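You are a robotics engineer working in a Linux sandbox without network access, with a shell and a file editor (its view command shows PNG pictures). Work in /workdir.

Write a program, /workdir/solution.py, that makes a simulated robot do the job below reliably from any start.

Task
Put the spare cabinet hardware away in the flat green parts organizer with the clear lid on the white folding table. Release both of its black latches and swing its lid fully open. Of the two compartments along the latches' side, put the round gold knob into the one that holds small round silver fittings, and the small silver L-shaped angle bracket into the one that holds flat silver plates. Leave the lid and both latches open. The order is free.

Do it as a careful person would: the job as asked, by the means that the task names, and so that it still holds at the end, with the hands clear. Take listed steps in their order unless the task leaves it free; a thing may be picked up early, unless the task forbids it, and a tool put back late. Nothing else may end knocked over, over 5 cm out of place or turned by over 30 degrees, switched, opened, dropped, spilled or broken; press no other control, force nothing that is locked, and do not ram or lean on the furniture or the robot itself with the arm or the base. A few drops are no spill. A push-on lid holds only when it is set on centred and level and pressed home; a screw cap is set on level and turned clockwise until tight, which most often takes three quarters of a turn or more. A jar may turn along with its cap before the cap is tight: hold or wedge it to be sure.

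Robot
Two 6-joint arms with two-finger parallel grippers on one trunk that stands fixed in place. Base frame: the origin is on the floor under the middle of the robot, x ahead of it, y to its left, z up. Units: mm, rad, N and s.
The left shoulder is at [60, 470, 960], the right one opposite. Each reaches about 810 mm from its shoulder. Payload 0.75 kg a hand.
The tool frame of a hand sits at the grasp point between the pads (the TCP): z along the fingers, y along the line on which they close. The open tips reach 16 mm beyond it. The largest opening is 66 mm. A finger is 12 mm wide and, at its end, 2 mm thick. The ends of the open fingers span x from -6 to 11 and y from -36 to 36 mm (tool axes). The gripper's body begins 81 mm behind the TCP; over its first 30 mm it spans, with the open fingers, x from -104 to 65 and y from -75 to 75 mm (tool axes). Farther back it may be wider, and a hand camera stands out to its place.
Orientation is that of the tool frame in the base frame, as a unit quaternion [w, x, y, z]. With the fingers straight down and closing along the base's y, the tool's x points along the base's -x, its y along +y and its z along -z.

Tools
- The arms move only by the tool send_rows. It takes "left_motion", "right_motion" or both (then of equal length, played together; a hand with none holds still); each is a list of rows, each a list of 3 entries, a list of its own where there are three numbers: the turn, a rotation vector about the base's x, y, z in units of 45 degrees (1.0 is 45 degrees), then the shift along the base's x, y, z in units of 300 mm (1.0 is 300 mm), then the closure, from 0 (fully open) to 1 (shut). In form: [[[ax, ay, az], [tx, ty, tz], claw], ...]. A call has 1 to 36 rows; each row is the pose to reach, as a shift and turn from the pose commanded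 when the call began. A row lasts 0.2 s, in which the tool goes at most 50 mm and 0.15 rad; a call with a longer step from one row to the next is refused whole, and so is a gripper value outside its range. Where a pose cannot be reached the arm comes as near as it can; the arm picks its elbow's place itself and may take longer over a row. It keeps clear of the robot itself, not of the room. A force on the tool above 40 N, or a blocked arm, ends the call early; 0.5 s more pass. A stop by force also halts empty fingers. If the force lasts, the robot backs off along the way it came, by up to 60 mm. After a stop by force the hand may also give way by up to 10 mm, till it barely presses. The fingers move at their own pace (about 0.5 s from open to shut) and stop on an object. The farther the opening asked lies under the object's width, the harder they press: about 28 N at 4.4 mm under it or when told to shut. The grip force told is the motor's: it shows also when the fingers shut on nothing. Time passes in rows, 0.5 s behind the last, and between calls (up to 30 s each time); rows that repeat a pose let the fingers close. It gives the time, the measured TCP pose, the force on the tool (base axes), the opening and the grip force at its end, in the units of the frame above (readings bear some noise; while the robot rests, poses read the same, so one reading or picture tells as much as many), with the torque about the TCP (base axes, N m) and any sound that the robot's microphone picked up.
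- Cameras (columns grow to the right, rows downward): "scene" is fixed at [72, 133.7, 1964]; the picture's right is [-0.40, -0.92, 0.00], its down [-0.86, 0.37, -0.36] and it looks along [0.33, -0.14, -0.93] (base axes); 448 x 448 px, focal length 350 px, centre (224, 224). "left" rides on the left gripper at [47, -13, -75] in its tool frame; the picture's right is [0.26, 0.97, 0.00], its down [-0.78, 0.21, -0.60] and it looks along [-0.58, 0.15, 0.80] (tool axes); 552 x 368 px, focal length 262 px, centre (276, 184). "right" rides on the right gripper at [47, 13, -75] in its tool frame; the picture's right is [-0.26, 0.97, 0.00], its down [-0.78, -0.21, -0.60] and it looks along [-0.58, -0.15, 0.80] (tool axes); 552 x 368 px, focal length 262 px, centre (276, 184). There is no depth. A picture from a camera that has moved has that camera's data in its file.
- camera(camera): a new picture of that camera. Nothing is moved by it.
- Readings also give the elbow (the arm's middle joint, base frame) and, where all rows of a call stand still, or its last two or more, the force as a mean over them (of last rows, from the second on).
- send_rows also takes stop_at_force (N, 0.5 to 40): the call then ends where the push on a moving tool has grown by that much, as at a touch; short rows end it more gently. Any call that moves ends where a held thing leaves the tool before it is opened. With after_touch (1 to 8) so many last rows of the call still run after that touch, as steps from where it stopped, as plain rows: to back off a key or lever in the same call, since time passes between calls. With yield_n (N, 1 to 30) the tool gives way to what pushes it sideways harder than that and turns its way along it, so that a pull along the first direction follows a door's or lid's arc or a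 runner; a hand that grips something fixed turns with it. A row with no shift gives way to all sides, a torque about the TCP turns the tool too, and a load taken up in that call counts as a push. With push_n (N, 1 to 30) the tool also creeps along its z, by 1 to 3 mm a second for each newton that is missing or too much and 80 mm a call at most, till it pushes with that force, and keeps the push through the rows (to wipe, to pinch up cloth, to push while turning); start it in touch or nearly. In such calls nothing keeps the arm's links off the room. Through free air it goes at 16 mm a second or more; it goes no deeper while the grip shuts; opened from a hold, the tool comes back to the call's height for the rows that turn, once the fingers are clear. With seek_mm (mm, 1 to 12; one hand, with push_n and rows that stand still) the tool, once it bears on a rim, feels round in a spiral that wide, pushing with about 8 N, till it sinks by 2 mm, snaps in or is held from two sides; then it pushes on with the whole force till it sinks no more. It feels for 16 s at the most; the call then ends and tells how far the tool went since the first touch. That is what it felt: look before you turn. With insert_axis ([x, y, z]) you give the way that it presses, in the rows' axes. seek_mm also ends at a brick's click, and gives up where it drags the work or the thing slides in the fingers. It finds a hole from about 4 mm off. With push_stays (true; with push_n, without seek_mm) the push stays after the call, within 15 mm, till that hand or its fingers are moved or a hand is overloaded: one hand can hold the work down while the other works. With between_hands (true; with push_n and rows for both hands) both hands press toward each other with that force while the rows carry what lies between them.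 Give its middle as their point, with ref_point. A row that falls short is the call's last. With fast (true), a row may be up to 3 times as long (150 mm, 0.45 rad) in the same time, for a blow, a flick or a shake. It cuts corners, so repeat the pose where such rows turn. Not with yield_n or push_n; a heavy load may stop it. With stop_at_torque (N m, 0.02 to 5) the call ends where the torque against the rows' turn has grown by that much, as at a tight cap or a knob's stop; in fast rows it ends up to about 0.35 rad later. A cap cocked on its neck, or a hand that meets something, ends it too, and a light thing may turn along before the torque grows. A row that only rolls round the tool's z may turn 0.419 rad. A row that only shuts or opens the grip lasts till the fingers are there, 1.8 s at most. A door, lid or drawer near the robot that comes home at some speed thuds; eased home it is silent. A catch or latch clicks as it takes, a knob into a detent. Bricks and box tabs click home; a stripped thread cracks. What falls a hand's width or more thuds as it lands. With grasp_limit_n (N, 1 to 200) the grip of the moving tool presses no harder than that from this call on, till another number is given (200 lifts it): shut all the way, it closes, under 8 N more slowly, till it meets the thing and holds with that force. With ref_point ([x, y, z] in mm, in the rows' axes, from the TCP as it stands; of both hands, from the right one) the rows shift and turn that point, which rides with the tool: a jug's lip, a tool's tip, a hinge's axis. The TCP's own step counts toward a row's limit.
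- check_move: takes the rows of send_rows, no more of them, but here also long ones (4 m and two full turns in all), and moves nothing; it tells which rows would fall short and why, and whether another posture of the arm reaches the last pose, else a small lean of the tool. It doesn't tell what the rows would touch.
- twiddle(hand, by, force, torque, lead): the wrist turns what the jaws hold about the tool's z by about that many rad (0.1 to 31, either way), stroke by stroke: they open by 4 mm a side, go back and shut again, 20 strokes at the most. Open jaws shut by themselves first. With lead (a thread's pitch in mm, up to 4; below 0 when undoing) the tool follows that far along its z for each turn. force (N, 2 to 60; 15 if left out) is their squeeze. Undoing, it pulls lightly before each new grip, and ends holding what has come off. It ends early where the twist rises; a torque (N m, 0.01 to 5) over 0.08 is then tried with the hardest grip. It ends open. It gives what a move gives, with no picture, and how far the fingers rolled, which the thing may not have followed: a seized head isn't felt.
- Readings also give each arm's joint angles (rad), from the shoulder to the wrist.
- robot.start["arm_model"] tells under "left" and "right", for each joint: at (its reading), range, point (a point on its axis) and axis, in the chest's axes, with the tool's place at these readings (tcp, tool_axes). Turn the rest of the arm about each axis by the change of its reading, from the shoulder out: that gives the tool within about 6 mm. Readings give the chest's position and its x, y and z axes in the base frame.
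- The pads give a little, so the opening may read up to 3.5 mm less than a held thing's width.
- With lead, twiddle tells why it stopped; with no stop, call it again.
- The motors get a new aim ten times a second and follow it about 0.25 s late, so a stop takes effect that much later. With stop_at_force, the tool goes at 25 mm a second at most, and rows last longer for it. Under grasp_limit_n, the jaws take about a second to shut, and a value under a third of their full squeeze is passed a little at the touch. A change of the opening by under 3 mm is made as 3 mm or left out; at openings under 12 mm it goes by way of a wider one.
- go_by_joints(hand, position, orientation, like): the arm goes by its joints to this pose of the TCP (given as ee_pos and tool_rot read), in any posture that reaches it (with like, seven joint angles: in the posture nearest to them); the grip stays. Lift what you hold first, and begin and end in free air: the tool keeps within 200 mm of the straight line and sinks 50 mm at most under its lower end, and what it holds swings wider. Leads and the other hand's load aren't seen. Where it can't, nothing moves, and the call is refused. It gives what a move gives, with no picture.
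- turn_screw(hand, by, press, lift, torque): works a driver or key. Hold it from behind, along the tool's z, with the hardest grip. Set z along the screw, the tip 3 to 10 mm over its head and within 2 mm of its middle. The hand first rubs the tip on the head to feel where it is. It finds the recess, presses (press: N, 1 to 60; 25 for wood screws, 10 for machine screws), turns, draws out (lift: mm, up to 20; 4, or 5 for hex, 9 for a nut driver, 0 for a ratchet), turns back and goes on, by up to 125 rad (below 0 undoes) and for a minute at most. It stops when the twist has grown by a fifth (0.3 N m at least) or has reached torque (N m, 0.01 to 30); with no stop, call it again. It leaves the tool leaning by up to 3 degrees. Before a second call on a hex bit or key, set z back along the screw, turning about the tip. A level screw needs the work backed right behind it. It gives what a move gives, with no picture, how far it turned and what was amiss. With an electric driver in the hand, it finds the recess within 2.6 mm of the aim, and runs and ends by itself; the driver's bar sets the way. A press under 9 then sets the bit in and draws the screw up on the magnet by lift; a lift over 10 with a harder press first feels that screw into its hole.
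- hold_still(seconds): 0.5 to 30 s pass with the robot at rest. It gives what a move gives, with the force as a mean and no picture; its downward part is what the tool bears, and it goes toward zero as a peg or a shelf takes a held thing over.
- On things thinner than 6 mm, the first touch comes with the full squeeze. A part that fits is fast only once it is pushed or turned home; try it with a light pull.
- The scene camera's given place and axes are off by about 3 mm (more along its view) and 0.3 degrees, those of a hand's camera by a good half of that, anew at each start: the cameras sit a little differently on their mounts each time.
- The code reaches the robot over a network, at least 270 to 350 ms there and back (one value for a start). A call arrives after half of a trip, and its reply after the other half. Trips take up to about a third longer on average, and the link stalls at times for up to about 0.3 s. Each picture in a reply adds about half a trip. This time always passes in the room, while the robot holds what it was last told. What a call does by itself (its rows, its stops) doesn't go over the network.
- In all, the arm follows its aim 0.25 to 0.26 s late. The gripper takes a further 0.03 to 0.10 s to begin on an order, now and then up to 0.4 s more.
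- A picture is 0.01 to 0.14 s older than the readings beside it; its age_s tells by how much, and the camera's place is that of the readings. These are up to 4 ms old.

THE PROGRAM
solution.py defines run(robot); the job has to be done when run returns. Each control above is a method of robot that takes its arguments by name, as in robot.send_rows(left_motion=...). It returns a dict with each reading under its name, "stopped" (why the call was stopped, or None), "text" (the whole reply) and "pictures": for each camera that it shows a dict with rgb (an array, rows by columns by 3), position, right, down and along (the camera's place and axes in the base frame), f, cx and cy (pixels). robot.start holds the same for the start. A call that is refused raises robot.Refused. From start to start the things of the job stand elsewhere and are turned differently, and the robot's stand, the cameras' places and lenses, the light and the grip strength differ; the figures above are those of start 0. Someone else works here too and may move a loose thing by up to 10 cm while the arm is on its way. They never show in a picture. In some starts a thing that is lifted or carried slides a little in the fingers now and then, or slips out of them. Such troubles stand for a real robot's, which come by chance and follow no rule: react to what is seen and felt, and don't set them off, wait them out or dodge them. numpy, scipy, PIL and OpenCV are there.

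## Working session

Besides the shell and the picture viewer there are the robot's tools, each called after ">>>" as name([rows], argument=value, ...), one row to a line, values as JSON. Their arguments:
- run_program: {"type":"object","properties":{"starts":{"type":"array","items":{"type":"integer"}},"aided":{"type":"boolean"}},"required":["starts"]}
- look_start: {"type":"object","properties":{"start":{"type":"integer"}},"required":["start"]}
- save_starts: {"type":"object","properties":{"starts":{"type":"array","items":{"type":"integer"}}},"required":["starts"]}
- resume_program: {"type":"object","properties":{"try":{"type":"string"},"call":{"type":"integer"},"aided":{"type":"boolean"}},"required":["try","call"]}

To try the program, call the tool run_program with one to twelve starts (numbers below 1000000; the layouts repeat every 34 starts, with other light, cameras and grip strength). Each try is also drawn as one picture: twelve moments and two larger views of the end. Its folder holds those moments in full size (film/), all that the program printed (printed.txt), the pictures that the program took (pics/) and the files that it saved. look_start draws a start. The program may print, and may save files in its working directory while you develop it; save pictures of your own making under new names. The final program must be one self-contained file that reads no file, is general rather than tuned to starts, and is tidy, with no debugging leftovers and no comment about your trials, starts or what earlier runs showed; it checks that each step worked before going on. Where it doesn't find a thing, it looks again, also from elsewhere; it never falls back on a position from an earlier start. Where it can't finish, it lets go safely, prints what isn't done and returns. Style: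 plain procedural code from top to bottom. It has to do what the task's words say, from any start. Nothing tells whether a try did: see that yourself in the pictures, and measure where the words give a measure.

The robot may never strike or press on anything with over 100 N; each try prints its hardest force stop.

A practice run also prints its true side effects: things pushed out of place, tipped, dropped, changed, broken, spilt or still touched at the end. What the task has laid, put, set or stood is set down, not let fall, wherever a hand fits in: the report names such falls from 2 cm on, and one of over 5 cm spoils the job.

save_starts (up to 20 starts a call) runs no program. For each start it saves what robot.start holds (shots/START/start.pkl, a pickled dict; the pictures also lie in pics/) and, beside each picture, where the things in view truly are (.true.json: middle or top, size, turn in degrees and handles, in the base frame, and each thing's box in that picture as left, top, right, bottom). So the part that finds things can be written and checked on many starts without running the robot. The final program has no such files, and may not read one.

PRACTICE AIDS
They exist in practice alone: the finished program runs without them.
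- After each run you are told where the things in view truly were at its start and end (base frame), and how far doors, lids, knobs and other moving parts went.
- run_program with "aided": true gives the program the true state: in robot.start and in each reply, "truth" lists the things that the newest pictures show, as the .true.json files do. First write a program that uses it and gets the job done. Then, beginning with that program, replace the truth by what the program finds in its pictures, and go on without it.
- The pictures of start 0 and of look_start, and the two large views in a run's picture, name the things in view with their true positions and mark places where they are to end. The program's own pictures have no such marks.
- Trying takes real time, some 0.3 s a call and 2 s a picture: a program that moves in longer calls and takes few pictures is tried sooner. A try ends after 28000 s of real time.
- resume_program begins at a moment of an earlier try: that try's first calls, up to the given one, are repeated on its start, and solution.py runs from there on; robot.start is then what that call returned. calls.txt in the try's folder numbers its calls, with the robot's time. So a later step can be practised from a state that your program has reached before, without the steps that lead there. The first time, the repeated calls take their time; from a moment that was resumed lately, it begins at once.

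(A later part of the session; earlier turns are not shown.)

```bash
cd /workdir; cat src/1_core.py src/2_see.py
```

```text
"""Open the parts organizer and put the knob and the angle bracket away in it.

Lengths are in mm. The organizer's frame has its origin on the floor under the
middle of the shut lid, u pointing out of the latches' side, and v = Z x u.
"""
from contextlib import suppress
from types import SimpleNamespace

import cv2
import numpy as np
from scipy.sparse.csgraph import dijkstra
from scipy.spatial.transform import Rotation

X, Y, Z = np.eye(3)
HANDS = ("left", "right")
OTHER = {"left": "right", "right": "left"}
TABLE = 880.0
now = SimpleNamespace()


class Trouble(Exception):
    """A step could not be done."""


# ---------------------------------------------------------------- geometry

def unit(v):
    v = np.asarray(v, float)
    return v / np.linalg.norm(v, axis=-1, keepdims=True)


def norm(v):
    return np.linalg.norm(v, axis=-1)


def turn(axis, angle):
    """Rotation matrices about unit axes; both arguments broadcast."""
    vec = np.asarray(axis, float) * np.asarray(angle, float)[..., None]
    return Rotation.from_rotvec(vec.reshape(-1, 3)).as_matrix().reshape(vec.shape + (3,))


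def rotvec(R):
    return Rotation.from_matrix(R.reshape(-1, 3, 3)).as_rotvec().reshape(R.shape[:-1])


def apply(R, v):
    return np.einsum("...ij,...j->...i", R, v)


def inverse(R):
    return np.swapaxes(R, -1, -2)


def grid(*values):
    """Every combination of the values, as one flat array for each argument."""
    return [g.ravel() for g in np.meshgrid(*values, indexing="ij")]


def attitudes(most, step, rolls):
    """Tool orientations that lean up to `most` degrees from straight down."""
    found = []
    for tilt in np.radians(np.arange(0, most + 1, step)):
        count = max(1, int(2 * np.pi * np.sin(tilt) / np.radians(step)))
        heading, roll = grid(np.arange(count) * 2 * np.pi / count, np.arange(rolls) * 2 * np.pi / rolls)
        found.append(turn(apply(turn(Z, heading), X), tilt) @ turn(Z, roll) @ turn(Y, np.pi))
    return np.concatenate(found)


def tool_axes(heading, tilt):
    """Tool orientations whose fingers close along a level heading and lean about it."""
    way = apply(turn(Z, heading), X)
    return turn(way, tilt) @ np.stack([np.cross(way, -Z), way, 0 * way - Z], -1)


def tilt_of(R):
    return np.degrees(np.arccos(np.clip(-R[..., 2, 2], -1, 1)))


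def box(origin, axes, low, high, rounding=0):
    low, high = np.array(low, float), np.array(high, float)
    return origin + axes @ (low + high) / 2, axes, (high - low) / 2, rounding


def grown(boxes, margin):
    return [(centre, axes, half + margin, rounding + margin) for centre, axes, half, rounding in boxes]


def box_gap(points, boxes):
    """Signed distance from the points to the nearest box."""
    gap = np.full(points.shape[:-1], 1e3)
    for centre, axes, half, rounding in boxes:
        out = np.abs((points - centre) @ axes) - half + rounding
        gap = np.minimum(gap, norm(np.maximum(out, 0)) + np.minimum(out.max(-1), 0) - rounding)
    return gap


# ---------------------------------------------------------------- the arms

SHOULDER = {"left": np.array([60.0, 470, 960]), "right": np.array([60.0, -470, 960])}
JOINT_SIGN = {"left": np.array([-1, 1, 1, -1, 1, -1]), "right": np.ones(6)}
JOINT_LOW = np.array([-2.9, -1.7, 0.42, -2.9, 0.2, -2.95])
JOINT_HIGH = np.array([2.9, 1.17, 2.9, 2.9, 2.15, 2.95])
JOINT_SLACK = np.array([0.1, 0.03, 0.17, 0.1, 0.06, 0.1])
PARKED = {"left": np.array([0.5, -0.5, 1.6, 0, 1.9, 0]), "right": np.array([-0.5, -0.5, 1.6, 0, 1.9, 0])}
UPPER_ARM, CRANK, FOREARM, HAND = np.hypot(300, 60), np.arctan2(60, 300), 300.0, 200.0
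# A joint comes to rest SAG beyond its command, less PLAY in the way it last moved.
SAG = np.array([2, 13, 9, -4, -2, 3]) * 1e-3
PLAY = np.array([4, 18, 15, 4, 8, 6]) * 1e-3
# Spheres (x, y, z, radius) that fill one shut finger, and the rest of the hand.
FINGER = np.array([
    [2.5, 1, 11, 4], [-1, 3, 1, 5], [6, 3, 1, 5], [-3, 5, -10, 6.5], [8, 5, -10, 6.5],
    [-5, 7.5, -20, 8], [11, 7.5, -20, 8], [-6, 10, -33, 11], [14, 10, -33, 11],
    [-6, 12.5, -48, 13], [17, 12.5, -48, 13], [-1, 13, -68, 13], [13, 13, -68, 13]])
PALM = np.array(
    [[x, y, -89, 13] for x in (-9, 22) for y in range(-64, 65, 16)]
    + [[x, y, -122, 24] for x in (-88, -66, -42) for y in (-6, 6)]
    + [[-4, -12, -118, 28], [-4, 12, -118, 28], [35, 0, -100, 20], [48, 13, -76, 20],
       [0, 0, -155, 36], [0, 0, -180, 36], [0, 0, -205, 38]], float)
FINGERS = 2 * len(FINGER)
TIP = np.array([2.5, 0, 15])


def forward(hand, q):
    """Tool position, tool orientation and elbow, as the motors tell them."""
    q = np.asarray(q, float)
    waist = turn(Z, q[..., 0])
    elbow = SHOULDER[hand] + UPPER_ARM * (waist @ turn(Y, q[..., 1] + CRANK))[..., 2]
    fore = waist @ turn(Y, q[..., 1] + q[..., 2] - np.pi / 2)
    R = fore @ turn(X, q[..., 3]) @ turn(Y, q[..., 4]) @ turn(X, q[..., 5]) @ turn(Y, np.pi / 2)
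    return elbow + FOREARM * fore[..., 0] + HAND * R[..., 2], R, elbow


def true_pose(hand, q):
    """Tool pose corrected by what the hand's camera has shown of the arm's error."""
    p, R, _ = forward(hand, q + now.bias[hand])
    return p + now.offset[hand], R


def solve(hand, p, R, slack=0.0):
    """Joint angles that put the tool at true poses; NaN where there are none.

    Plans keep away from the joints' ends, so that there is slack for corrections.
    """
    w = p - now.offset[hand] - HAND * R[..., 2] - SHOULDER[hand]
    cosine = (norm(w) ** 2 - UPPER_ARM ** 2 - FOREARM ** 2) / (2 * UPPER_ARM * FOREARM)
    bend = np.arccos(np.clip(cosine, -1, 1))
    waist = np.arctan2(w[..., 1], w[..., 0])
    lean = (np.arctan2(norm(w[..., :2]), w[..., 2])
            - np.arctan2(FOREARM * np.sin(bend), UPPER_ARM + FOREARM * np.cos(bend)))
    M = inverse(turn(Z, waist) @ turn(Y, lean + bend - np.pi / 2)) @ R @ turn(Y, -np.pi / 2)
    q = np.stack([waist, lean - CRANK, bend + CRANK, np.arctan2(M[..., 1, 0], -M[..., 2, 0]),
                  np.arccos(np.clip(M[..., 0, 0], -1, 1)), np.arctan2(M[..., 0, 1], M[..., 0, 2])], -1)
    q -= now.bias[hand]
    return np.where(within_limits(q, slack)[..., None], q, np.nan)


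def within_limits(q, slack=0.0):
    return np.all((q > JOINT_LOW - slack * JOINT_SLACK) & (q < JOINT_HIGH + slack * JOINT_SLACK), -1)


def continuous(q):
    """Whether paths of joint angles (..., step, joint) are complete and have no jumps."""
    return np.all(np.abs(np.diff(q, axis=-2)) < 0.9, (-1, -2))


def joints(hand):
    return np.delete(np.array(now.reading[hand + "_joint angles"]), 2) * JOINT_SIGN[hand]


def pose(hand):
    return true_pose(hand, joints(hand))


def width(hand):
    return now.reading[hand + "_width"]


def hand_spheres(hand, opening):
    finger = FINGER + [0, opening / 2, 0, 0]
    palm = PALM * [1, 1 if hand == "right" else -1, 1, 1]
    load = [[0, 0, 14, 24]] if now.loaded[hand] else np.zeros((0, 4))
    return np.concatenate([finger, finger * [1, -1, 1, 1], palm, load])


def body(hand, q, opening):
    """Centres and radii of spheres that fill the hand and the arm."""
    p, R = true_pose(hand, q)
    elbow, wrist = forward(hand, q)[2][..., None, :], (p - HAND * R[..., 2])[..., None, :]
    own, along = hand_spheres(hand, opening), np.linspace(0, 1, 8)[1:, None]
    centres = [p[..., None, :] + own[:, :3] @ inverse(R), wrist + along * (elbow - wrist),
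               elbow + along[:5] * (SHOULDER[hand] - elbow)]
    return np.concatenate(centres, -2), np.concatenate([own[:, 3], np.full(12, 36.0)])


def room_gap(hand, q, opening, boxes, first=0):
    """Clearance between boxes and the arm, from its sphere number `first` on."""
    centres, radii = body(hand, q, opening)
    return (box_gap(centres[..., first:, :], boxes) - radii[first:]).min(-1)


def arm_gap(hand, q, opening, other):
    """Clearance between the arm and the spheres of the other one."""
    centres, radii = body(hand, q, opening)
    square = (centres ** 2).sum(-1)[..., None] + (other[0] ** 2).sum(-1) - 2 * centres @ other[0].T
    return (np.sqrt(np.maximum(square, 0)) - radii[:, None] - other[1]).min((-1, -2))


def other_arm(hand):
    return body(OTHER[hand], joints(OTHER[hand]), width(OTHER[hand]))


# ---------------------------------------------------------------- moving

def send(hand, path, claw=None, **options):
    """Command the joint angles of `path`, in as many rows as they need."""
    claw = now.claw[hand] if claw is None else claw
    now.claw[hand] = claw
    steps, last = [], now.aim[hand]
    for q in path:
        p, R, _ = forward(hand, np.linspace(last, q, 9))
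        size = max(norm(np.diff(p, axis=0)).max() / 46, norm(rotvec(R[1:] @ inverse(R[:-1]))).max() / 0.14)
        steps += list(np.linspace(last, q, int(8 * size) + 2)[1:])
        last = q
    for i in range(0, len(steps), 36):
        p0, R0, _ = forward(hand, now.aim[hand])
        p, R, _ = forward(hand, steps[i:i + 36])
        rows = [[(a / (np.pi / 4)).tolist(), (b / 300).tolist(), float(claw)]
                for a, b in zip(rotvec(R @ R0.T), p - p0)]
        now.reading = now.robot.send_rows(**{hand + "_motion": rows}, **options)
        now.aim[hand] = steps[i:i + 36][-1]
        if now.reading["stopped"]:
            now.aim[hand], now.adrift[hand] = joints(hand) - SAG, True
            if "left the tool" in now.reading["stopped"]:
                now.loaded[hand] = None
            return False
    return True


def nudge(hand, shift=0 * Z, spin=0 * Z, rows=1, claw=None, **options):
    """Shift and turn the command, wherever a push has left it, and move the fingers along with it."""
    count = max(rows, int(max(norm(shift) / 40, norm(spin) / 0.12)) + 1)
    claws = np.linspace(now.claw[hand], now.claw[hand] if claw is None else claw, count + 1)
    motion = [[(k / count * spin / (np.pi / 4)).tolist(), (k / count * shift / 300).tolist(), float(claws[k])]
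              for k in range(1, count + 1)]
    now.reading = now.robot.send_rows(**{hand + "_motion": motion}, **options)
    now.claw[hand], now.adrift[hand] = claws[-1], True
    return not now.reading["stopped"]


def grip(hand, opening, **options):
    """Move the fingers alone."""
    send(hand, [now.aim[hand]] * 3, 1 - opening / 66, **options)


def pressing(force):
    """Options that keep the tool pushing down."""
    return dict(push_n=force, push_stays=True, insert_axis=[0, 0, -1])


def follow(hand, path, claw=None):
    """Move through those joint angles of a path that exist, leading each joint by its play."""
    last = joints(hand)
    lead, led = now.aim[hand] - last, []
    for q in path[np.isfinite(path[:, 0])]:
        moves = np.abs(q - last) > 0.002
        lead = np.where(moves, np.sign(q - last) * PLAY - SAG, lead)
        last = np.where(moves, q, last)
        led.append(q + lead)
    return send(hand, led, claw)


def settle(hand, q, tolerance=1.5):
    """Take out what is left between the joints and their goal."""
    for _ in range(2):
        if norm(forward(hand, q)[0] - forward(hand, joints(hand))[0]) < tolerance:
            break
        error, lead = q - joints(hand), now.aim[hand] - joints(hand) + SAG
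        taut = np.sign(error) * lead > 0.4 * PLAY
        step = np.where(taut, error, error + np.sign(error) * 0.8 * PLAY - lead)
        send(hand, [now.aim[hand] + np.where(np.abs(error) < 0.0015, 0, step)])


def anchor(hand):
    """In free air, make the command known again after a stop or a push has shifted it."""
    if now.adrift[hand]:
        q = np.clip(joints(hand) - SAG, JOINT_LOW, JOINT_HIGH)
        p, R, _ = forward(hand, q)
        now.reading = now.robot.go_by_joints(
            hand=hand, position=p.tolist(), orientation=np.roll(Rotation.from_matrix(R).as_quat(), 1).tolist(),
            like=np.insert(q * JOINT_SIGN[hand], 2, 0).tolist())
        now.aim[hand], now.adrift[hand] = q, False


def straight(hand, p, R):
    """Joint angles along a straight line from where the tool is, as far as they exist."""
    p0, R0 = pose(hand)
    vec = np.zeros(3) if R is None else rotvec(R @ R0.T)
    count = int(max(norm(p - p0) / 25, norm(vec) / 0.1)) + 1
    share = np.linspace(0, 1, count + 1)[1:]
    path = solve(hand, p0 + share[:, None] * (p - p0), turn(vec, share) @ R0, 1)
    return path[np.isfinite(path[:, 0])]


def path_gap(hand, a, b, opening, boxes, count):
    """Least clearance on straight moves of the joints from a to b."""
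    q = np.moveaxis(np.linspace(*np.broadcast_arrays(a, b), count), 0, -2)
    return np.minimum(room_gap(hand, q, opening, boxes), arm_gap(hand, q, opening, other_arm(hand)) - 15).min(-1)


def path_cost(hand, a, b):
    q = np.moveaxis(np.linspace(*np.broadcast_arrays(a, b), 6), 0, -2)
    p = true_pose(hand, q)[0]
    risk = bool(now.loaded[hand]) * (np.maximum(p[..., 2] - 1020, 0) / 40 + np.maximum(now.edge - p[..., 0], 0) / 10)
    return (norm(np.diff(p, axis=-2)) * (1 + risk[..., 1:])).sum(-1) + 120 * norm(b - a)


def shortest_way(hand, nodes, neighbours, opening, boxes):
    """The cheapest clear way from the first of some postures to the second over the others, or None."""
    need = np.minimum(path_gap(hand, nodes, nodes, opening, boxes, 1) - 4, 22)
    apart = norm((nodes[:, None] - nodes) * [3, 3, 2, 1, 1, 0.5])
    near = np.argsort(np.argsort(apart)) <= neighbours
    near[:2] = True
    i, j = np.nonzero(np.triu(near | near.T, 1))
    cost, clear = np.zeros(near.shape), np.zeros(near.shape, bool)
    cost[i, j] = path_cost(hand, nodes[i], nodes[j]) + 20 + 15 * (44 - need[i] - need[j])
    while True:
        following, way = dijkstra(cost, False, 1, True)[1], [0]
        if following[0] < 0:
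            return None
        while way[-1] != 1:
            way.append(following[way[-1]])
        legs = np.sort([way[:-1], way[1:]], 0)
        for a, b in legs.T[~clear[tuple(legs)]]:
            gap = path_gap(hand, nodes[a], nodes[b], opening, boxes, int(12 * apart[a, b]) + 4)
            clear[a, b] = gap > min(need[a], need[b])
            cost[a, b] *= clear[a, b]
        if clear[tuple(legs)].all():
            return nodes[way]


def route(hand, goal, opening, boxes):
    """Joint angles of a short way to the goal that keeps clear of the boxes and the other arm."""
    if not np.isfinite(goal).all():
        raise Trouble(f"the {hand} arm can't reach its goal")
    ends, random = np.array([joints(hand), goal]), np.random.default_rng(0)
    searches = (0, 0, 26), (250, 0.9, 26), (350, 1.8, 26), (500, 2.5, 26), (500, 1.5, 16), (700, 3, 16)
    for count, scatter, least in searches:
        via = ends[0] + np.clip(random.uniform(-0.3, 1.3, (4 * count + 1, 1)), 0, 1) * (ends[1] - ends[0])
        via += random.normal(size=via.shape) * random.uniform(0, scatter, (len(via), 1)) * [.3, .4, .4, .3, .4, .3]
        via = np.vstack([PARKED[hand], via[within_limits(via)]])
        via = via[path_gap(hand, via, via, opening, boxes, 1) > least][:count]
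        way = shortest_way(hand, np.vstack([ends, via]), 8, opening, boxes)
        if way is not None:
            return shortest_way(hand, np.vstack([ends, way[1:-1]]), len(way), opening, boxes)
< truncated lines 355-388 >
...radii + 10) ** 2) & (along > 0), -1)
    view.clear = cv2.resize(clear.astype(np.float32), view.size.tolist())
    on_table = clear & np.all(np.abs(on_level(view, pixels, TABLE)[..., :2] - [480, 0]) < [200, 500], -1)
    colours = sample(logs, pixels[on_table if on_table.sum() > 200 else clear])
    level, unclipped = np.percentile(colours.mean(-1), 85), colours[colours.max(-1) < np.log(270)]
    white = np.median(unclipped[unclipped.mean(-1) >= min(level - 0.17, np.percentile(unclipped.mean(-1), 95))], 0)
    logs -= white - white.mean() + level
    logs[picture["rgb"].min(-1) > 249] = 0
    view.light, view.warm = logs.mean(-1), logs[..., 0] - logs[..., 2]
    view.green = logs[..., 1] - (logs[..., 0] + logs[..., 2]) / 2
    return view


def look(camera):
    return view_of(camera, now.robot.camera(camera=camera)["pictures"][camera])


def project(view, points):
    local = (points - view.eye) @ view.axes
    return view.centre + view.f * local[..., :2] / np.maximum(local[..., 2:], 1)


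def rays(view, pixels):
    flat = (np.asarray(pixels, float) - view.centre) / view.f
    return unit(np.concatenate([flat, np.ones_like(flat[..., :1])], -1) @ view.axes.T)


def on_level(view, pixels, z):
    ray = rays(view, pixels)
    return view.eye + ray * (z - view.eye[2]) / np.minimum(ray[..., 2:], -1e-3)


def sample(image, pixels):
    flat = np.clip(pixels.reshape(-1, 2), -5, 5000).astype(np.float32)
    padded = np.resize(flat, (len(flat) // 1000 + 1, 1000, 2))
    values = cv2.remap(image, padded, None, cv2.INTER_LINEAR, borderMode=cv2.BORDER_REPLICATE)
    return values.reshape((-1,) + image.shape[2:])[:len(flat)].reshape(pixels.shape[:-1] + image.shape[2:])


def in_sight(view, points):
    """Whether points are in the picture and not behind an arm."""
    pixels = project(view, points)
    return np.all((pixels > 2) & (pixels < view.size - 3), -1) & (sample(view.clear, pixels) > 0.5)


def ray_depths(view, pixels, boxes):
    """How far the pixels' rays go to each of the boxes; inf where they miss."""
    ray, depths = rays(view, pixels), []
    for centre, axes, half, _ in boxes:
        ends = (np.array([-half, half])[:, None] - (view.eye - centre) @ axes) / (ray @ axes + 1e-12)
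        near, far = ends.min(0).max(-1), ends.max(0).min(-1)
        depths.append(np.where((near < far) & (far > 0), near, np.inf))
    return np.stack(depths, -1)


# ---------------------------------------------------------------- finding things by colour and shape

# For light, green and warm: the tint rises from nothing to full, stays, and falls off again.
TINTS = {
    "case": [(-1.1, -0.8, -0.3, -0.15), (0.008, 0.025, 0.09, 0.14), (-0.14, -0.08, 0.06, 0.12)],
    "cup": [(-9, -8, -0.5, -0.3), (0.05, 0.1, 0.3, 0.4), (-0.25, -0.15, 0.15, 0.25)],
    "brown": [(-1.6, -1.2, -0.2, 0), (-0.16, -0.12, -0.035, -0.015), (0.1, 0.2, 0.5, 0.6)],
    "black": [(-9, -8, -0.8, -0.55), (-0.15, -0.08, 0.05, 0.1), (-0.3, -0.2, 0.1, 0.2)],
    "gold": [(-9, -8, 8, 9), (0.05, 0.1, 0.3, 0.4), (0.15, 0.4, 8, 9)],
    "steel": [(-1.2, -0.8, 8, 9), (-0.06, -0.03, 0.015, 0.03), (-0.3, -0.2, -0.06, -0.025)],
    "white": [(-0.45, -0.3, 8, 9), (-0.04, -0.025, 0.02, 0.03), (-0.07, -0.04, 0.08, 0.14)]}


def tint(view, name):
    """How much each pixel looks like the named colour, from 0 to 1."""
    channels = view.light, cv2.GaussianBlur(view.green, (0, 0), 0.9), cv2.GaussianBlur(view.warm, (0, 0), 0.9)
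    return np.prod([np.interp(c, steps, [0, 1, 1, 0]) for c, steps in zip(channels, TINTS[name])], 0).astype(np.float32)


def block(low, high):
    return np.stack(grid(*zip(low, high)), -1).astype(float)


def drum(axis, middle, radius, half):
    """Corner points of a cylinder along a coordinate axis (0, 1 or 2)."""
    angle, end = grid(np.arange(12) * np.pi / 6, [-half, half])
    return np.roll(np.stack([end, radius * np.cos(angle), radius * np.sin(angle)], -1), axis, -1) + middle


def placed(points, spot):
    """Points of a thing that stands at spot (x, y, z, yaw)."""
    return points @ turn(Z, spot[3]).T + spot[:3]


def match(view, layers, shape, spot):
    """Area in square mm that speaks for the shape at the spot, less the area that speaks against it."""
    parts = [project(view, placed(points, spot)) for _, _, points in shape]
    low = np.maximum(np.floor(np.concatenate(parts).min(0)), 0).astype(int)
    high = np.minimum(np.ceil(np.concatenate(parts).max(0)) + 1, view.size).astype(int)
    if np.any(high <= low):
        return 0.0
    labels = np.zeros((high - low)[::-1], np.uint8)
    for k, pixels in enumerate(parts):
        cv2.fillConvexPoly(labels, cv2.convexHull(np.int32(8 * (pixels - low))), k + 1, shift=3)
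    total = np.take_along_axis(layers[:, low[1]:high[1], low[0]:high[0]], labels[None], 0).sum()
    return total * (norm(placed(shape[-1][2], spot).mean(0) - view.eye) / view.f) ** 2


def locate(views, shape, allowed, turns, peaks, level=TABLE, scatter=0):
    """Best spot for a shape, and its match.

    A shape lists convex parts (tint, weight, corners), painted in this order. The first one
    is a halo in which the thing's main tint counts against it. The search starts
    at the tint's peaks, scattered round them for a thin shape.
    """
    name, extent = shape[0][0], np.ptp(shape[0][2][:, :2], axis=0).min()
    spots, fields = [], []
    starts = np.random.default_rng(0).uniform(-scatter, scatter, (turns, 2))
    for view in views:
        tints = {part[0]: tint(view, part[0]) for part in shape}
        layers = [weight * (tints[part] - (0.35 if weight > 0 else 0)) for part, weight, _ in shape]
        fields.append(np.stack([0 * view.clear] + layers) * view.clear)
        x, y = np.meshgrid(np.arange(200, 720, 4.0), np.arange(-720, 720, 4.0))
        points = np.stack([x, y, 0 * x + level + shape[-1][2][:, 2].mean()], -1)
        seen = sample(tints[name], project(view, points)) * in_sight(view, points) * allowed(points)
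        heat = cv2.GaussianBlur(seen, (0, 0), extent / 24) - 0.7 * cv2.GaussianBlur(seen, (0, 0), extent / 8)
        for _ in range(peaks):
            here = points.reshape(-1, 3)[heat.argmax()]
            spots += [[*(here[:2] + starts[k]), level, 2 * np.pi * k / turns] for k in range(turns)]
            heat[norm(points - here) < extent / 2] = -1

    def value(spot):
        if not allowed(spot[:3]):
            return -1e6
        return sum(match(view, layers, shape, spot) for view, layers in zip(views, fields))

    found = [(value(spot), spot) for spot in np.array(spots)]
    for keep, scale in ((48, 1), (16, 0.5), (8, 0.25), (4, 0.1), (2, 0.04)):
        found = sorted(found, key=lambda pair: -pair[0])[:keep]
        steps = scale * np.diag([extent / 7, extent / 7, 0, 0.3])[[0, 1, 3]]
        for step in np.tile(np.vstack([steps, -steps]), (3, 1)):
            found = [max(pair, (value(pair[1] + step), pair[1] + step), key=lambda pair: pair[0]) for pair in found]
    return max(found, key=lambda pair: pair[0])[::-1]


ORGANIZER = [("case", -0.7, block([-185, -145, 0], [185, 145, 95])),
             ("case", 1, block([-158, -118, 0], [158, 118, 95]))]
DRIVER = [("brown", -0.3, block([-75, -50, 185], [75, 50, 197])), ("black", 0.5, block([-50, -37, 0], [60, 37, 40])),
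          ("brown", 0.5, block([-42, -30, 45], [52, 30, 56])), ("brown", 0, block([-25, -17, 56], [30, 17, 165])),
          ("black", 1, drum(0, [-56, 0, 191], 29, 8)), ("brown", -1, drum(0, [50, 0, 191], 28, 14)),
          ("brown", 1, drum(0, [-6, 0, 191], 31, 41))]
CUP = [("cup", -0.5, block([-70, -70, 0], [70, 70, 110])),
       ("cup", 1, np.concatenate([block([-42, -42, 0], [42, 42, 0]), block([-52, -52, 110], [52, 52, 110])]))]
KNOB = [("gold", -1, drum(2, [0, 0, 14], 32, 14)), ("gold", -0.2, drum(2, [0, 0, 14], 20, 14)),
        ("gold", 1, drum(2, [0, 0, 3], 10, 3)), ("gold", 1, drum(2, [0, 0, 21], 15, 5))]
BRACKET = [("steel", -0.7, block([-32, -27, 0], [32, 27, 40])), ("steel", 1, block([-20, -15, 0], [20, 15, 2])),
           ("black", 4, drum(2, [10, -7, 2], 2.2, 0)), ("black", 4, drum(2, [10, 7, 2], 2.2, 0)),
           ("steel", 1, block([-20, -15, 0], [-18, 15, 40]))]
TIPPED = [("steel", -0.7, block([-33, -31, 0], [31, 33, 30])),
          ("steel", 0.3, block([-21, -20, 0], [-17, 20, 30])), ("steel", 0.3, block([-20, -21, 0], [20, -17, 30])),
          ("steel", 4, block([-20, -20.5, 28], [20, -17.5, 30])),
          ("steel", 4, block([-20.5, -20, 28], [-17.5, 20, 30]))]


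# ---------------------------------------------------------------- fitting the organizer to edges

BLACK, TAB, CASE, RIDGE = range(4)


def box_edges(shape, spacing, inset=0.0):
    """Points along the edges of a box, and the edges' directions."""
    centre, axes, half, _ = shape
    points, ways = [], []
    for k in range(2 if inset else 3):
        end = half[k] - max(inset, min(1.5, half[k]))
        along, a, b = grid(np.linspace(-end, end, int(2 * end / spacing) + 1), [-1, 1], [-1, 1])
        local = np.roll(np.stack([along, a * half[(k + 1) % 3], b * half[(k + 2) % 3]], -1), k, -1)
        points.append(centre + local @ axes.T)
        ways.append(np.tile(axes[:, k], (len(along), 1)))
    return np.concatenate(points), np.concatenate(ways)


def outline(view, parts, ridges=()):
    """Visible points on the outlines of (kind, box) parts and on ridge lines, with outward image normals."""
    found = [box_edges(shape, 7, 28) if kind == CASE else box_edges(shape, 3) for kind, shape in parts]
    found += [(np.linspace(a, b, 36), np.tile(unit(b - a), (36, 1))) for a, b in ridges]
    kinds = np.array([kind for kind, _ in parts] + [RIDGE] * len(ridges))
    kind = np.repeat(kinds, [len(points) for points, _ in found])
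    points, ways = (np.concatenate(part) for part in zip(*found))
    pixels = project(view, points)
    normal = unit(project(view, points + ways) - pixels + 1e-9)[:, ::-1] * [1, -1]
    boxes = [shape for _, shape in parts]
    seen = []
    for sign in (-1, 1):
        depths = ray_depths(view, pixels + 0.5 * sign * normal, boxes)
        seen.append(np.where(np.isfinite(depths.min(-1)), kinds[depths.argmin(-1)], -1))
    inner, outer = seen[0] == kind, seen[1] == kind
    keep = ((inner != outer) | (kind == RIDGE)) & in_sight(view, points)
    keep &= ray_depths(view, pixels, boxes).min(-1) > norm(points - view.eye) - 3
    normal[outer] *= -1
    return SimpleNamespace(points=points[keep], normal=normal[keep], kind=kind[keep])


def contrast(view, marks, pixels, blur):
    """How well the picture shows each mark's edge at pixels (..., mark, 2); about 1 for a clear one."""
    channels = {BLACK: -view.light / 0.35, TAB: view.green / 0.035, CASE: view.green / 0.025,
                RIDGE: (view.light + 3 * view.green) / 0.12}
    value = np.zeros(pixels.shape[:-1], np.float32)
    for kind in np.unique(marks.kind):
        image, mine = cv2.GaussianBlur(channels[kind], (0, 0), blur), marks.kind == kind
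        here, step = pixels[..., mine, :], (0.6 + 1.3 * blur) * marks.normal[mine]
        if kind == RIDGE:
            step = step + 2 * view.f / norm(marks.points[mine] - view.eye)[:, None] * marks.normal[mine]
        inner, outer = sample(image, here - step), sample(image, here + step)
        edge = sample(image, here) - np.maximum(inner, outer) if kind == RIDGE else inner - outer
        if kind == BLACK:
            # Before a dark background, a faint step either way counts.
            faint = np.minimum(2.3 * np.abs(edge), 0.8)
            edge = np.where(np.minimum(inner, outer) > 2.15, np.maximum(edge, faint), edge)
        value[..., mine] = edge
    return value


def support(view, marks, points, blur=1.0):
    """Mean edge support for the marks when they lie at points (..., mark, 3)."""
    pixels = project(view, points)
    inside = np.all((pixels > 0) & (pixels < view.size - 1), -1)
    return (np.clip(contrast(view, marks, pixels, blur), -0.3, 1) * inside).sum(-1) / max(len(marks.kind), 10)


def moved(points, pivot, motion):
    """Points turned about the pivot by motion[:3] and shifted by motion[3:]; motions may be stacked."""
    R = Rotation.from_rotvec(motion[..., :3]).as_matrix()
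    return (points - pivot) @ inverse(R) + (pivot + motion[..., None, 3:])


def displaced(view, pivot, motion):
    """The view from which the model looks as it would after the motion."""
    R = Rotation.from_rotvec(motion[:3]).as_matrix()
    other = SimpleNamespace(**vars(view))
    other.eye, other.axes = pivot + R.T @ (view.eye - pivot - motion[3:]), R.T @ view.axes
    return other


def refine(view, model, pivot, motions, shares):
    """Pull the model onto the nearest edges. Returns the motions' shares and their edge support."""
    for span in (6.0, 3.5, 2.0, 2.0):
        marks = outline(displaced(view, pivot, shares @ motions), *model)
        if len(marks.kind) < 12:
            return shares, 0.0
        steps = np.arange(-span, span + 0.1, 0.25)
        start = project(view, moved(marks.points, pivot, shares @ motions))
        profile = contrast(view, marks, start + steps[:, None, None] * marks.normal, 0.9)
        best = (profile * np.exp(-0.5 * (steps[:, None] / (1.5 * span)) ** 2)).argmax(0)
        trust = np.clip(profile.max(0), 0, 1) ** 2 * (np.abs(steps[best]) < span - 0.1)
        goal = start + steps[best, None] * marks.normal
        for _ in range(5):
            trial = shares @ motions + np.vstack([np.zeros(6), 1e-3 * motions])
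            miss = ((project(view, moved(marks.points, pivot, trial)) - goal) * marks.normal).sum(-1)
            slope = (miss[1:] - miss[0]) / 1e-3
            weight = 0.3 * trust / (1 + (miss[0] / (0.3 * span)) ** 2) ** 2
            shares = shares - np.linalg.solve((slope * weight) @ slope.T + np.eye(len(shares)),
                                              (slope * weight) @ miss[0] + shares)
    return shares, support(view, marks, moved(marks.points, pivot, shares @ motions))


def align(view, model, pivot, motions):
    """Shares of some likely motions about the pivot that lay the model on the picture's edges."""
    marks, count = outline(view, *model), len(motions)
    if len(marks.kind) < 12:
        return np.zeros(count), 0.0
    every = len(marks.kind) // 150 + 1
    marks = SimpleNamespace(**{name: value[::every] for name, value in vars(marks).items()})
    random = np.random.default_rng(0)
    tries = random.normal(size=(6000, count)) * random.uniform(0.4, 1.5, (6000, 1))
    tries = tries @ motions @ np.linalg.pinv(motions)
    for blur, jitter in ((4.0, 0.25), (2.5, 0.12), (1.5, 0)):
        value = support(view, marks, moved(marks.points, pivot, tries @ motions), blur) - 0.002 * norm(tries) ** 2
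        tries = tries[np.argsort(-value)[:60]]
        if jitter:
            tries = np.concatenate([tries, np.repeat(tries, 40, 0) + jitter * random.normal(size=(2400, count))])
    return max((refine(view, model, pivot, motions, tries[k]) for k in (0, 3, 12)), key=lambda fit: fit[1])
```

```bash
cd /workdir; cat src/3_plan.py src/4_act.py src/5_look.py
```

```text
# ---------------------------------------------------------------- the organizer and its neighbours

LID_TOP, RIM, FLOOR = 975.0, 951.2, 884.0
LID_HINGE, LATCH_HINGE = np.array([-161.0, 0, 954]), np.array([157.7, 0, 925])
LATCH_V, LATCH_LIP = 65.0, 144.5


def at(u, v, z):
    """Base coordinates of points given in the organizer's frame."""
    return now.origin + np.stack(np.broadcast_arrays(u, v, z), -1) @ now.axes.T


def lid_is_shut():
    return now.lid < 12


def lid_frame(angle):
    """Origin and axes that carry the shut lid's coordinates to where it is at this angle."""
    R = turn(-Y, np.radians(angle))
    return at(*(LID_HINGE - R @ LID_HINGE)), now.axes @ R


def lid_boxes(angle):
    frame = lid_frame(angle)
    return [box(*frame, [-163, -120, 953], [156, 120, LID_TOP], 4), box(*frame, [153, -30, 959.7], [169.6, 30, 962.5])]


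def case_boxes():
    return [box(now.origin, now.axes, [-166, -121, TABLE], [153, 121, RIM])]


def wall_boxes():
    """The open case's four outer walls and its two dividers."""
    sides = [([-166, -121], [-150, 121]), ([146, -121], [153, 121]), ([-166, -121], [153, -111]),
             ([-166, 111], [153, 121]), ([-6, -121], [3, 121]), ([-166, -3], [153, 3])]
    return [box(now.origin, now.axes, low + [TABLE], high + [RIM]) for low, high in sides]


def latch_frame(side, angle):
    """Origin and axes of a latch at this angle; shut, they are the organizer's own but for v."""
    R = turn(Y, np.radians(angle))
    return at(*(LATCH_HINGE - R @ LATCH_HINGE + side * LATCH_V * Y)), now.axes @ R


def latch_boxes(side, angle):
    frame = latch_frame(side, angle)
    return [box(*frame, [156, -19.8, 922], [160.3, 19.8, 978]),
            box(*frame, [LATCH_LIP, -19.8, 975], [160.3, 19.8, 978]),
            box(*frame, [160.3, -13.6, 972.8], [171.3, 13.6, 978])]


def organizer_model(latch):
    """The parts and divider lines by which the organizer is known in pictures."""
    parts = [(BLACK, shape) for side in latch for shape in latch_boxes(side, latch[side])]
    parts += [(TAB, lid_boxes(now.lid)[1]),
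              (CASE, box(now.origin, now.axes, [-155.4, -116.8, TABLE], [151.5, 116.8, RIM]))]
    return parts, [(at(-135, 0, 946), at(135, 0, 946)), (at(-1.7, -105, 946), at(-1.7, 105, 946))]


def frame_of(spot):
    return np.array([spot[0], spot[1], 0]), turn(Z, spot[3])


def neighbour_boxes(litter=0):
    """The table, with a layer of small things as thick as `litter`, and the tall things on it.

    The crowded back corners, behind the driver and the cup, are kept out of as a whole.
    """
    found = [box(np.zeros(3), np.eye(3), [now.edge - 10, -2000, TABLE - 200], [2000, 2000, TABLE + litter])]
    if now.driver is not None:
        frame = frame_of(now.driver)
        found += [box(*frame, [-67, -32, 1038], [92, 32, 1103], 24), box(*frame, [92, -6, 1064], [144, 6, 1078]),
                  box(*frame, [-54, -40, TABLE], [64, 40, 940]), box(*frame, [-32, -21, 925], [36, 21, 1060], 12),
                  box(frame[0], np.eye(3), [126, -400, TABLE], [500, -140, 1135], 20)]
    if now.cup is not None:
        found += [box(*frame_of(now.cup), [-64, -64, TABLE], [64, 64, 992]),
                  box(frame_of(now.cup)[0], np.eye(3), [262, -5, TABLE], [560, 250, 1060], 20)]
    return found


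def organizer_boxes():
    return case_boxes() + latch_boxes(-1, now.latch[-1]) + latch_boxes(1, now.latch[1]) + lid_boxes(now.lid)


def obstacles(level):
    """What is in the way of fingers that reach down to the table, the case's floor or the shut lid."""
    own = {TABLE: organizer_boxes(), FLOOR: wall_boxes() + organizer_boxes()[1:], LID_TOP: []}
    return own[level] + neighbour_boxes()[1:]


def all_boxes():
    """What a travelling arm keeps clear of; an open lid may have sunk back a little."""
    return neighbour_boxes() + organizer_boxes() + (lid_boxes(now.lid - 5) if now.lid > 80 else [])


def strain(q):
    """Cost of a posture: a nearly straight arm reads large false forces."""
    return 40 * np.maximum(0.85 - q[..., 2], 0)


def variety(misses, count):
    """Random costs, so that a step that has missed is planned differently the next time."""
    return 15 * misses * now.random.random(count)


def on_tip(point, R):
    """Tool position that puts the lowest corner of the shut fingertips at a point."""
    sink = 4.5 * np.abs(R[..., 2, 0]) + 2 * np.abs(R[..., 2, 1])
    return point - apply(R, TIP) + sink[..., None] * Z


def plan_of(hand, cost, p, R, **more):
    """A plan whose tool poses are kept in the organizer's frame, so that they follow it."""
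    return SimpleNamespace(hand=hand, cost=cost, p=(p - now.origin) @ now.axes, R=now.axes.T @ R, **more)


def path_of(plan, shift=0 * Z):
    return solve(plan.hand, at(*(plan.p + shift).T), now.axes @ plan.R, 1)


def supposing(question, **state):
    """The answer to a question about a state other than the present one."""
    kept = {name: getattr(now, name) for name in state}
    vars(now).update(state)
    try:
        return question()
    finally:
        vars(now).update(kept)


def first_that(cost, test, most=3000):
    """Index of the cheapest candidate that passes a test, which takes indices in batches."""
    order = np.argsort(cost)[:min(most, np.isfinite(cost).sum())]
    for i in range(0, len(order), 60):
        passed = order[i:i + 60][test(order[i:i + 60])]
        if len(passed):
            return passed[0]
    return None


def best_of(plans):
    return min((plan for plan in plans if plan is not None), key=lambda plan: plan.cost, default=None)


def travel(hand, goal, claw=None):
    """Take the arm through free air to joint angles, unless it loses its load on the way.

    Where it is stopped, it goes back, and then gives everything a wider berth.
    """
    loaded = now.loaded[hand]
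    for berth in (0, 15, 30):
        anchor(hand)
        opening = width(hand) if claw is None else max(width(hand), 66 * (1 - claw))
        way = route(hand, goal, opening, grown(all_boxes(), berth))
        path = np.concatenate([way[:1]] + [np.linspace(a, b, 4)[1:] for a, b in zip(way, way[1:])])
        if follow(hand, path[1:], claw) or loaded is not now.loaded[hand]:
            return
        tell(hand, 'travel stopped')
        anchor(hand)
        follow(hand, path[max(np.argmin(norm(path - joints(hand))) - 1, 0)::-1][:2])
    raise Trouble(f"the {hand} arm is stopped on its way")


def reach(hand, p, R=None, claw=None, exact=False):
    """Move the tool in a straight line."""
    path = straight(hand, p, R)
    if len(path) and follow(hand, path, claw) and exact:
        settle(hand, path[-1])


def plan_stroke(points, boxes, spare):
    """A hand and the joint angles that lead its shut fingertips through some points, or None."""
    R = attitudes(50, 10, 12)[:, None]
    for hand in sorted(HANDS, key=lambda hand: norm(points[0] - SHOULDER[hand])):
        q = solve(hand, on_tip(points, R), R)
        cost = np.where(continuous(q), tilt_of(R[:, 0]) + strain(q).max(1), np.inf)
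        k = first_that(cost, lambda i: room_gap(hand, q[i], 0, boxes).min(1) > spare)
        if k is not None:
            return SimpleNamespace(hand=hand, path=q[k], cost=cost[k])
    return None


def rise(hand, height):
    """Lift the tool off what it touches; after a push its command lies deep."""
    level = pose(hand)[0][2] + height
    for _ in range(3):
        lack = level - pose(hand)[0][2]
        if lack <= 0.4 * height:
            break
        nudge(hand, (lack + 10) * Z)
    anchor(hand)


def plan_view(hand, target, distance, toward=-Z, between=False, extra=None):
    """Joint angles from which the hand's camera sees a point above its open fingers, or between them."""
    place, axes = mount(hand)
    ray = axes @ unit([0, 0.25 if between else -0.36, 1])
    R = attitudes(80, 10, 18)
    gaze = apply(R, ray)
    q = solve(hand, target - distance * gaze - apply(R, place), R)
    cost = np.degrees(np.arccos(np.clip(gaze @ toward, -1, 1))) ** 2 / 40 + 12 * norm(q - joints(hand)) + strain(q)
    if extra is not None:
        cost = cost + extra(R)
    cost[np.isnan(cost)] = np.inf
    line = target - np.linspace(45, distance, 12)[:, None] * gaze[:, None]
    k = first_that(cost, lambda i: (room_gap(hand, q[i], 66, all_boxes()) > 28)
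                   & (arm_gap(hand, q[i], 66, other_arm(hand)) > 40) & (box_gap(line[i], all_boxes()).min(1) > 8))
    return None if k is None else q[k]


def park(hand):
    """Take the arm out of the scene camera's way."""
    if norm(joints(hand) - PARKED[hand]) > 0.15:
        travel(hand, PARKED[hand])


def shift_organizer(x, y, yaw):
    now.origin, now.axes = now.origin + [x, y, 0], turn(Z, yaw) @ now.axes


def organizer_motions(pivot):
    return np.array([[0, 0, 0, *X], [0, 0, 0, *Y], [*Z, *np.cross(Z, pivot - now.origin)]])


def fit_from_above(view, doubt):
    """Edge support, origin and axes of the organizer in a scene picture; its pose is known to `doubt` mm."""
    sizes, pivot = doubt * np.array([1, 1, 0.005]), at(0, 0, RIM)
    motions = np.vstack([sizes[:, None] * organizer_motions(pivot), [0, 0, 0, *(4 * unit(pivot - view.eye))]])
    shares, quality = align(view, organizer_model(now.latch), pivot, motions)
    note('above', quality, shares)
    x, y, yaw = shares[:3] * sizes
    return quality, now.origin + [x, y, 0], turn(Z, yaw) @ now.axes


def adopt(fits, least):
    """Take the best of some fits as the organizer's pose, if it is good enough."""
    quality, origin, axes = max(fits, key=lambda fit: fit[0])
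    if quality > least:
        now.origin, now.axes = origin, axes
    return quality > least


def sight_from_above(view, doubt, least):
    """Correct the organizer's pose by a scene picture, searching wider while the fit is poor."""
    fits = []
    for wider in (doubt, 20, 45):
        fits.append(fit_from_above(view, wider))
        if fits[-1][0] > 0.7:
            break
    return adopt(fits, least)


def sight(hand, doubt, latches=None):
    """Correct the arm's error, and the organizer's pose, by the hand's camera. Returns the view, or None.

    The model is tried with each of the given pairs of latch angles, and with an open latch brushed back.
    """
    picture = now.robot.camera(camera=hand)["pictures"][hand]
    (p, R), (shifted, turned) = pose(hand), true_pose(hand, joints(hand) + 1e-4 * np.eye(6))
    arm = np.array([.004, .004, .004, .012, .012, .012, 1.5, 1.5, 1.5])
    if not now.calibrated[hand]:
        arm = np.array([.01, .01, .01, .04, .04, .04, 6, 6, 4])
    sizes = np.concatenate([arm, doubt * np.array([1, 1, 0.005])])
    motions = np.vstack([np.hstack([rotvec(turned @ R.T), shifted - p]) / -1e-4, -np.eye(6)[3:], organizer_motions(p)])
    view = view_of(hand, picture)
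    brushed = [{**now.latch, side: now.latch[side] - back}
               for side in (-1, 1) for back in (15, 30) if now.latch[side] > 40]
    fits = []
    for guesses in (latches or [now.latch], brushed):
        if all(quality < 0.6 for _, quality in fits):
            fits += [align(view, organizer_model(latch), p, sizes[:, None] * motions) for latch in guesses]
    shares, quality = max(fits, key=lambda fit: fit[1])
    note('sight', hand, [f[1] for f in fits], shares)
    if quality < 0.54:
        return None
    change = shares * sizes
    now.bias[hand], now.offset[hand] = now.bias[hand] + change[:6], now.offset[hand] + change[6:9]
    now.calibrated[hand] = True
    shift_organizer(*change[9:])
    return view_of(hand, picture)


def latch_angle(view, side, expected):
    """How far a latch is open, by its edges and by whether its hook still covers the shut lid."""
    hook = at(*grid(np.arange(146, 153.0), side * LATCH_V + np.arange(-15, 16.0), [LID_TOP + 2]))
    hook = hook[in_sight(view, hook)]
    if len(hook) < 30:
        return None
    angles, values = np.arange(60, -1, -5.0), []
    if lid_is_shut():
        lid_like = view.light + 5 * cv2.GaussianBlur(view.green, (0, 0), 1)
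        lid = np.median(sample(lid_like, project(view, hook - 16 * now.axes[:, 0])))
        covered = np.mean(sample(lid_like, project(view, hook)) < lid - 0.38) > 0.55
        angles = angles[(angles <= 10) == covered]
    case = [(CASE, shape) for shape in case_boxes() + lid_boxes(now.lid)[:1]]
    shifts = at(*grid(np.arange(-2, 2.1, 0.8), np.arange(-3, 3.1, 0.75), [0])) - now.origin
    for angle in angles:
        marks = outline(view, [(BLACK, shape) for shape in latch_boxes(side, angle)] + case)
        marks = SimpleNamespace(**{name: value[marks.kind == BLACK] for name, value in vars(marks).items()})
        values.append(support(view, marks, marks.points + shifts[:, None]).max() if len(marks.kind) > 8 else -1)
    note('angles', side, np.round(values, 2).tolist())
    return angles[np.argmax(values - 0.005 * np.abs(angles - expected))]


def off_organizer(points):
    return box_gap(points * [1, 1, 0] + [0, 0, 900], case_boxes()) > 5


def find_organizer(view):
    """Find the shut organizer anywhere in a scene picture."""
    spot, area = locate([view], ORGANIZER, lambda points: points[..., 0] > 0, 12, 1)
    fits = [supposing(lambda: fit_from_above(view, 10), origin=origin, axes=axes, lid=0)
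            for origin, axes in (frame_of(spot), frame_of(spot + [0, 0, 0, np.pi]))]
    note('organizer', area, [f[0] for f in fits])
    return area > 15000 and adopt(fits, 0.5)


def track(doubt):
    """Find the organizer again from above, after it may have moved by `doubt` mm."""
    for hand in HANDS:
        park(hand)
    for _ in range(2):
        view = look("scene")
        if sight_from_above(view, doubt, 0.48):
            return view
        if find_organizer(view):
            now.lid = now.lid if lid_angle(view, np.arange(3.0)) is None else 0
            return view
    raise Trouble("the organizer isn't found")


def survey(view, beside):
    """Find the table's near edge and the tall things on it."""
    x, y = np.meshgrid(np.arange(150, 450, 2.0), np.arange(-400, 400, 5.0))
    points = np.stack([x, y, 0 * x + TABLE], -1)
    seen = in_sight(view, points)
    white = (sample(tint(view, "white"), project(view, points)) * seen).sum(0) / (seen.sum(0) + 1)
    now.edge = x[0, np.argmax(white > 0.5 * np.median(white[-40:]))]
    spot, area = locate([view], DRIVER, off_organizer, 12, 3)
    now.driver = spot if area > 1000 else None
    spot, area = locate([view, beside], CUP, off_organizer, 3, 3)
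    now.cup = spot if area > 2500 else None
```

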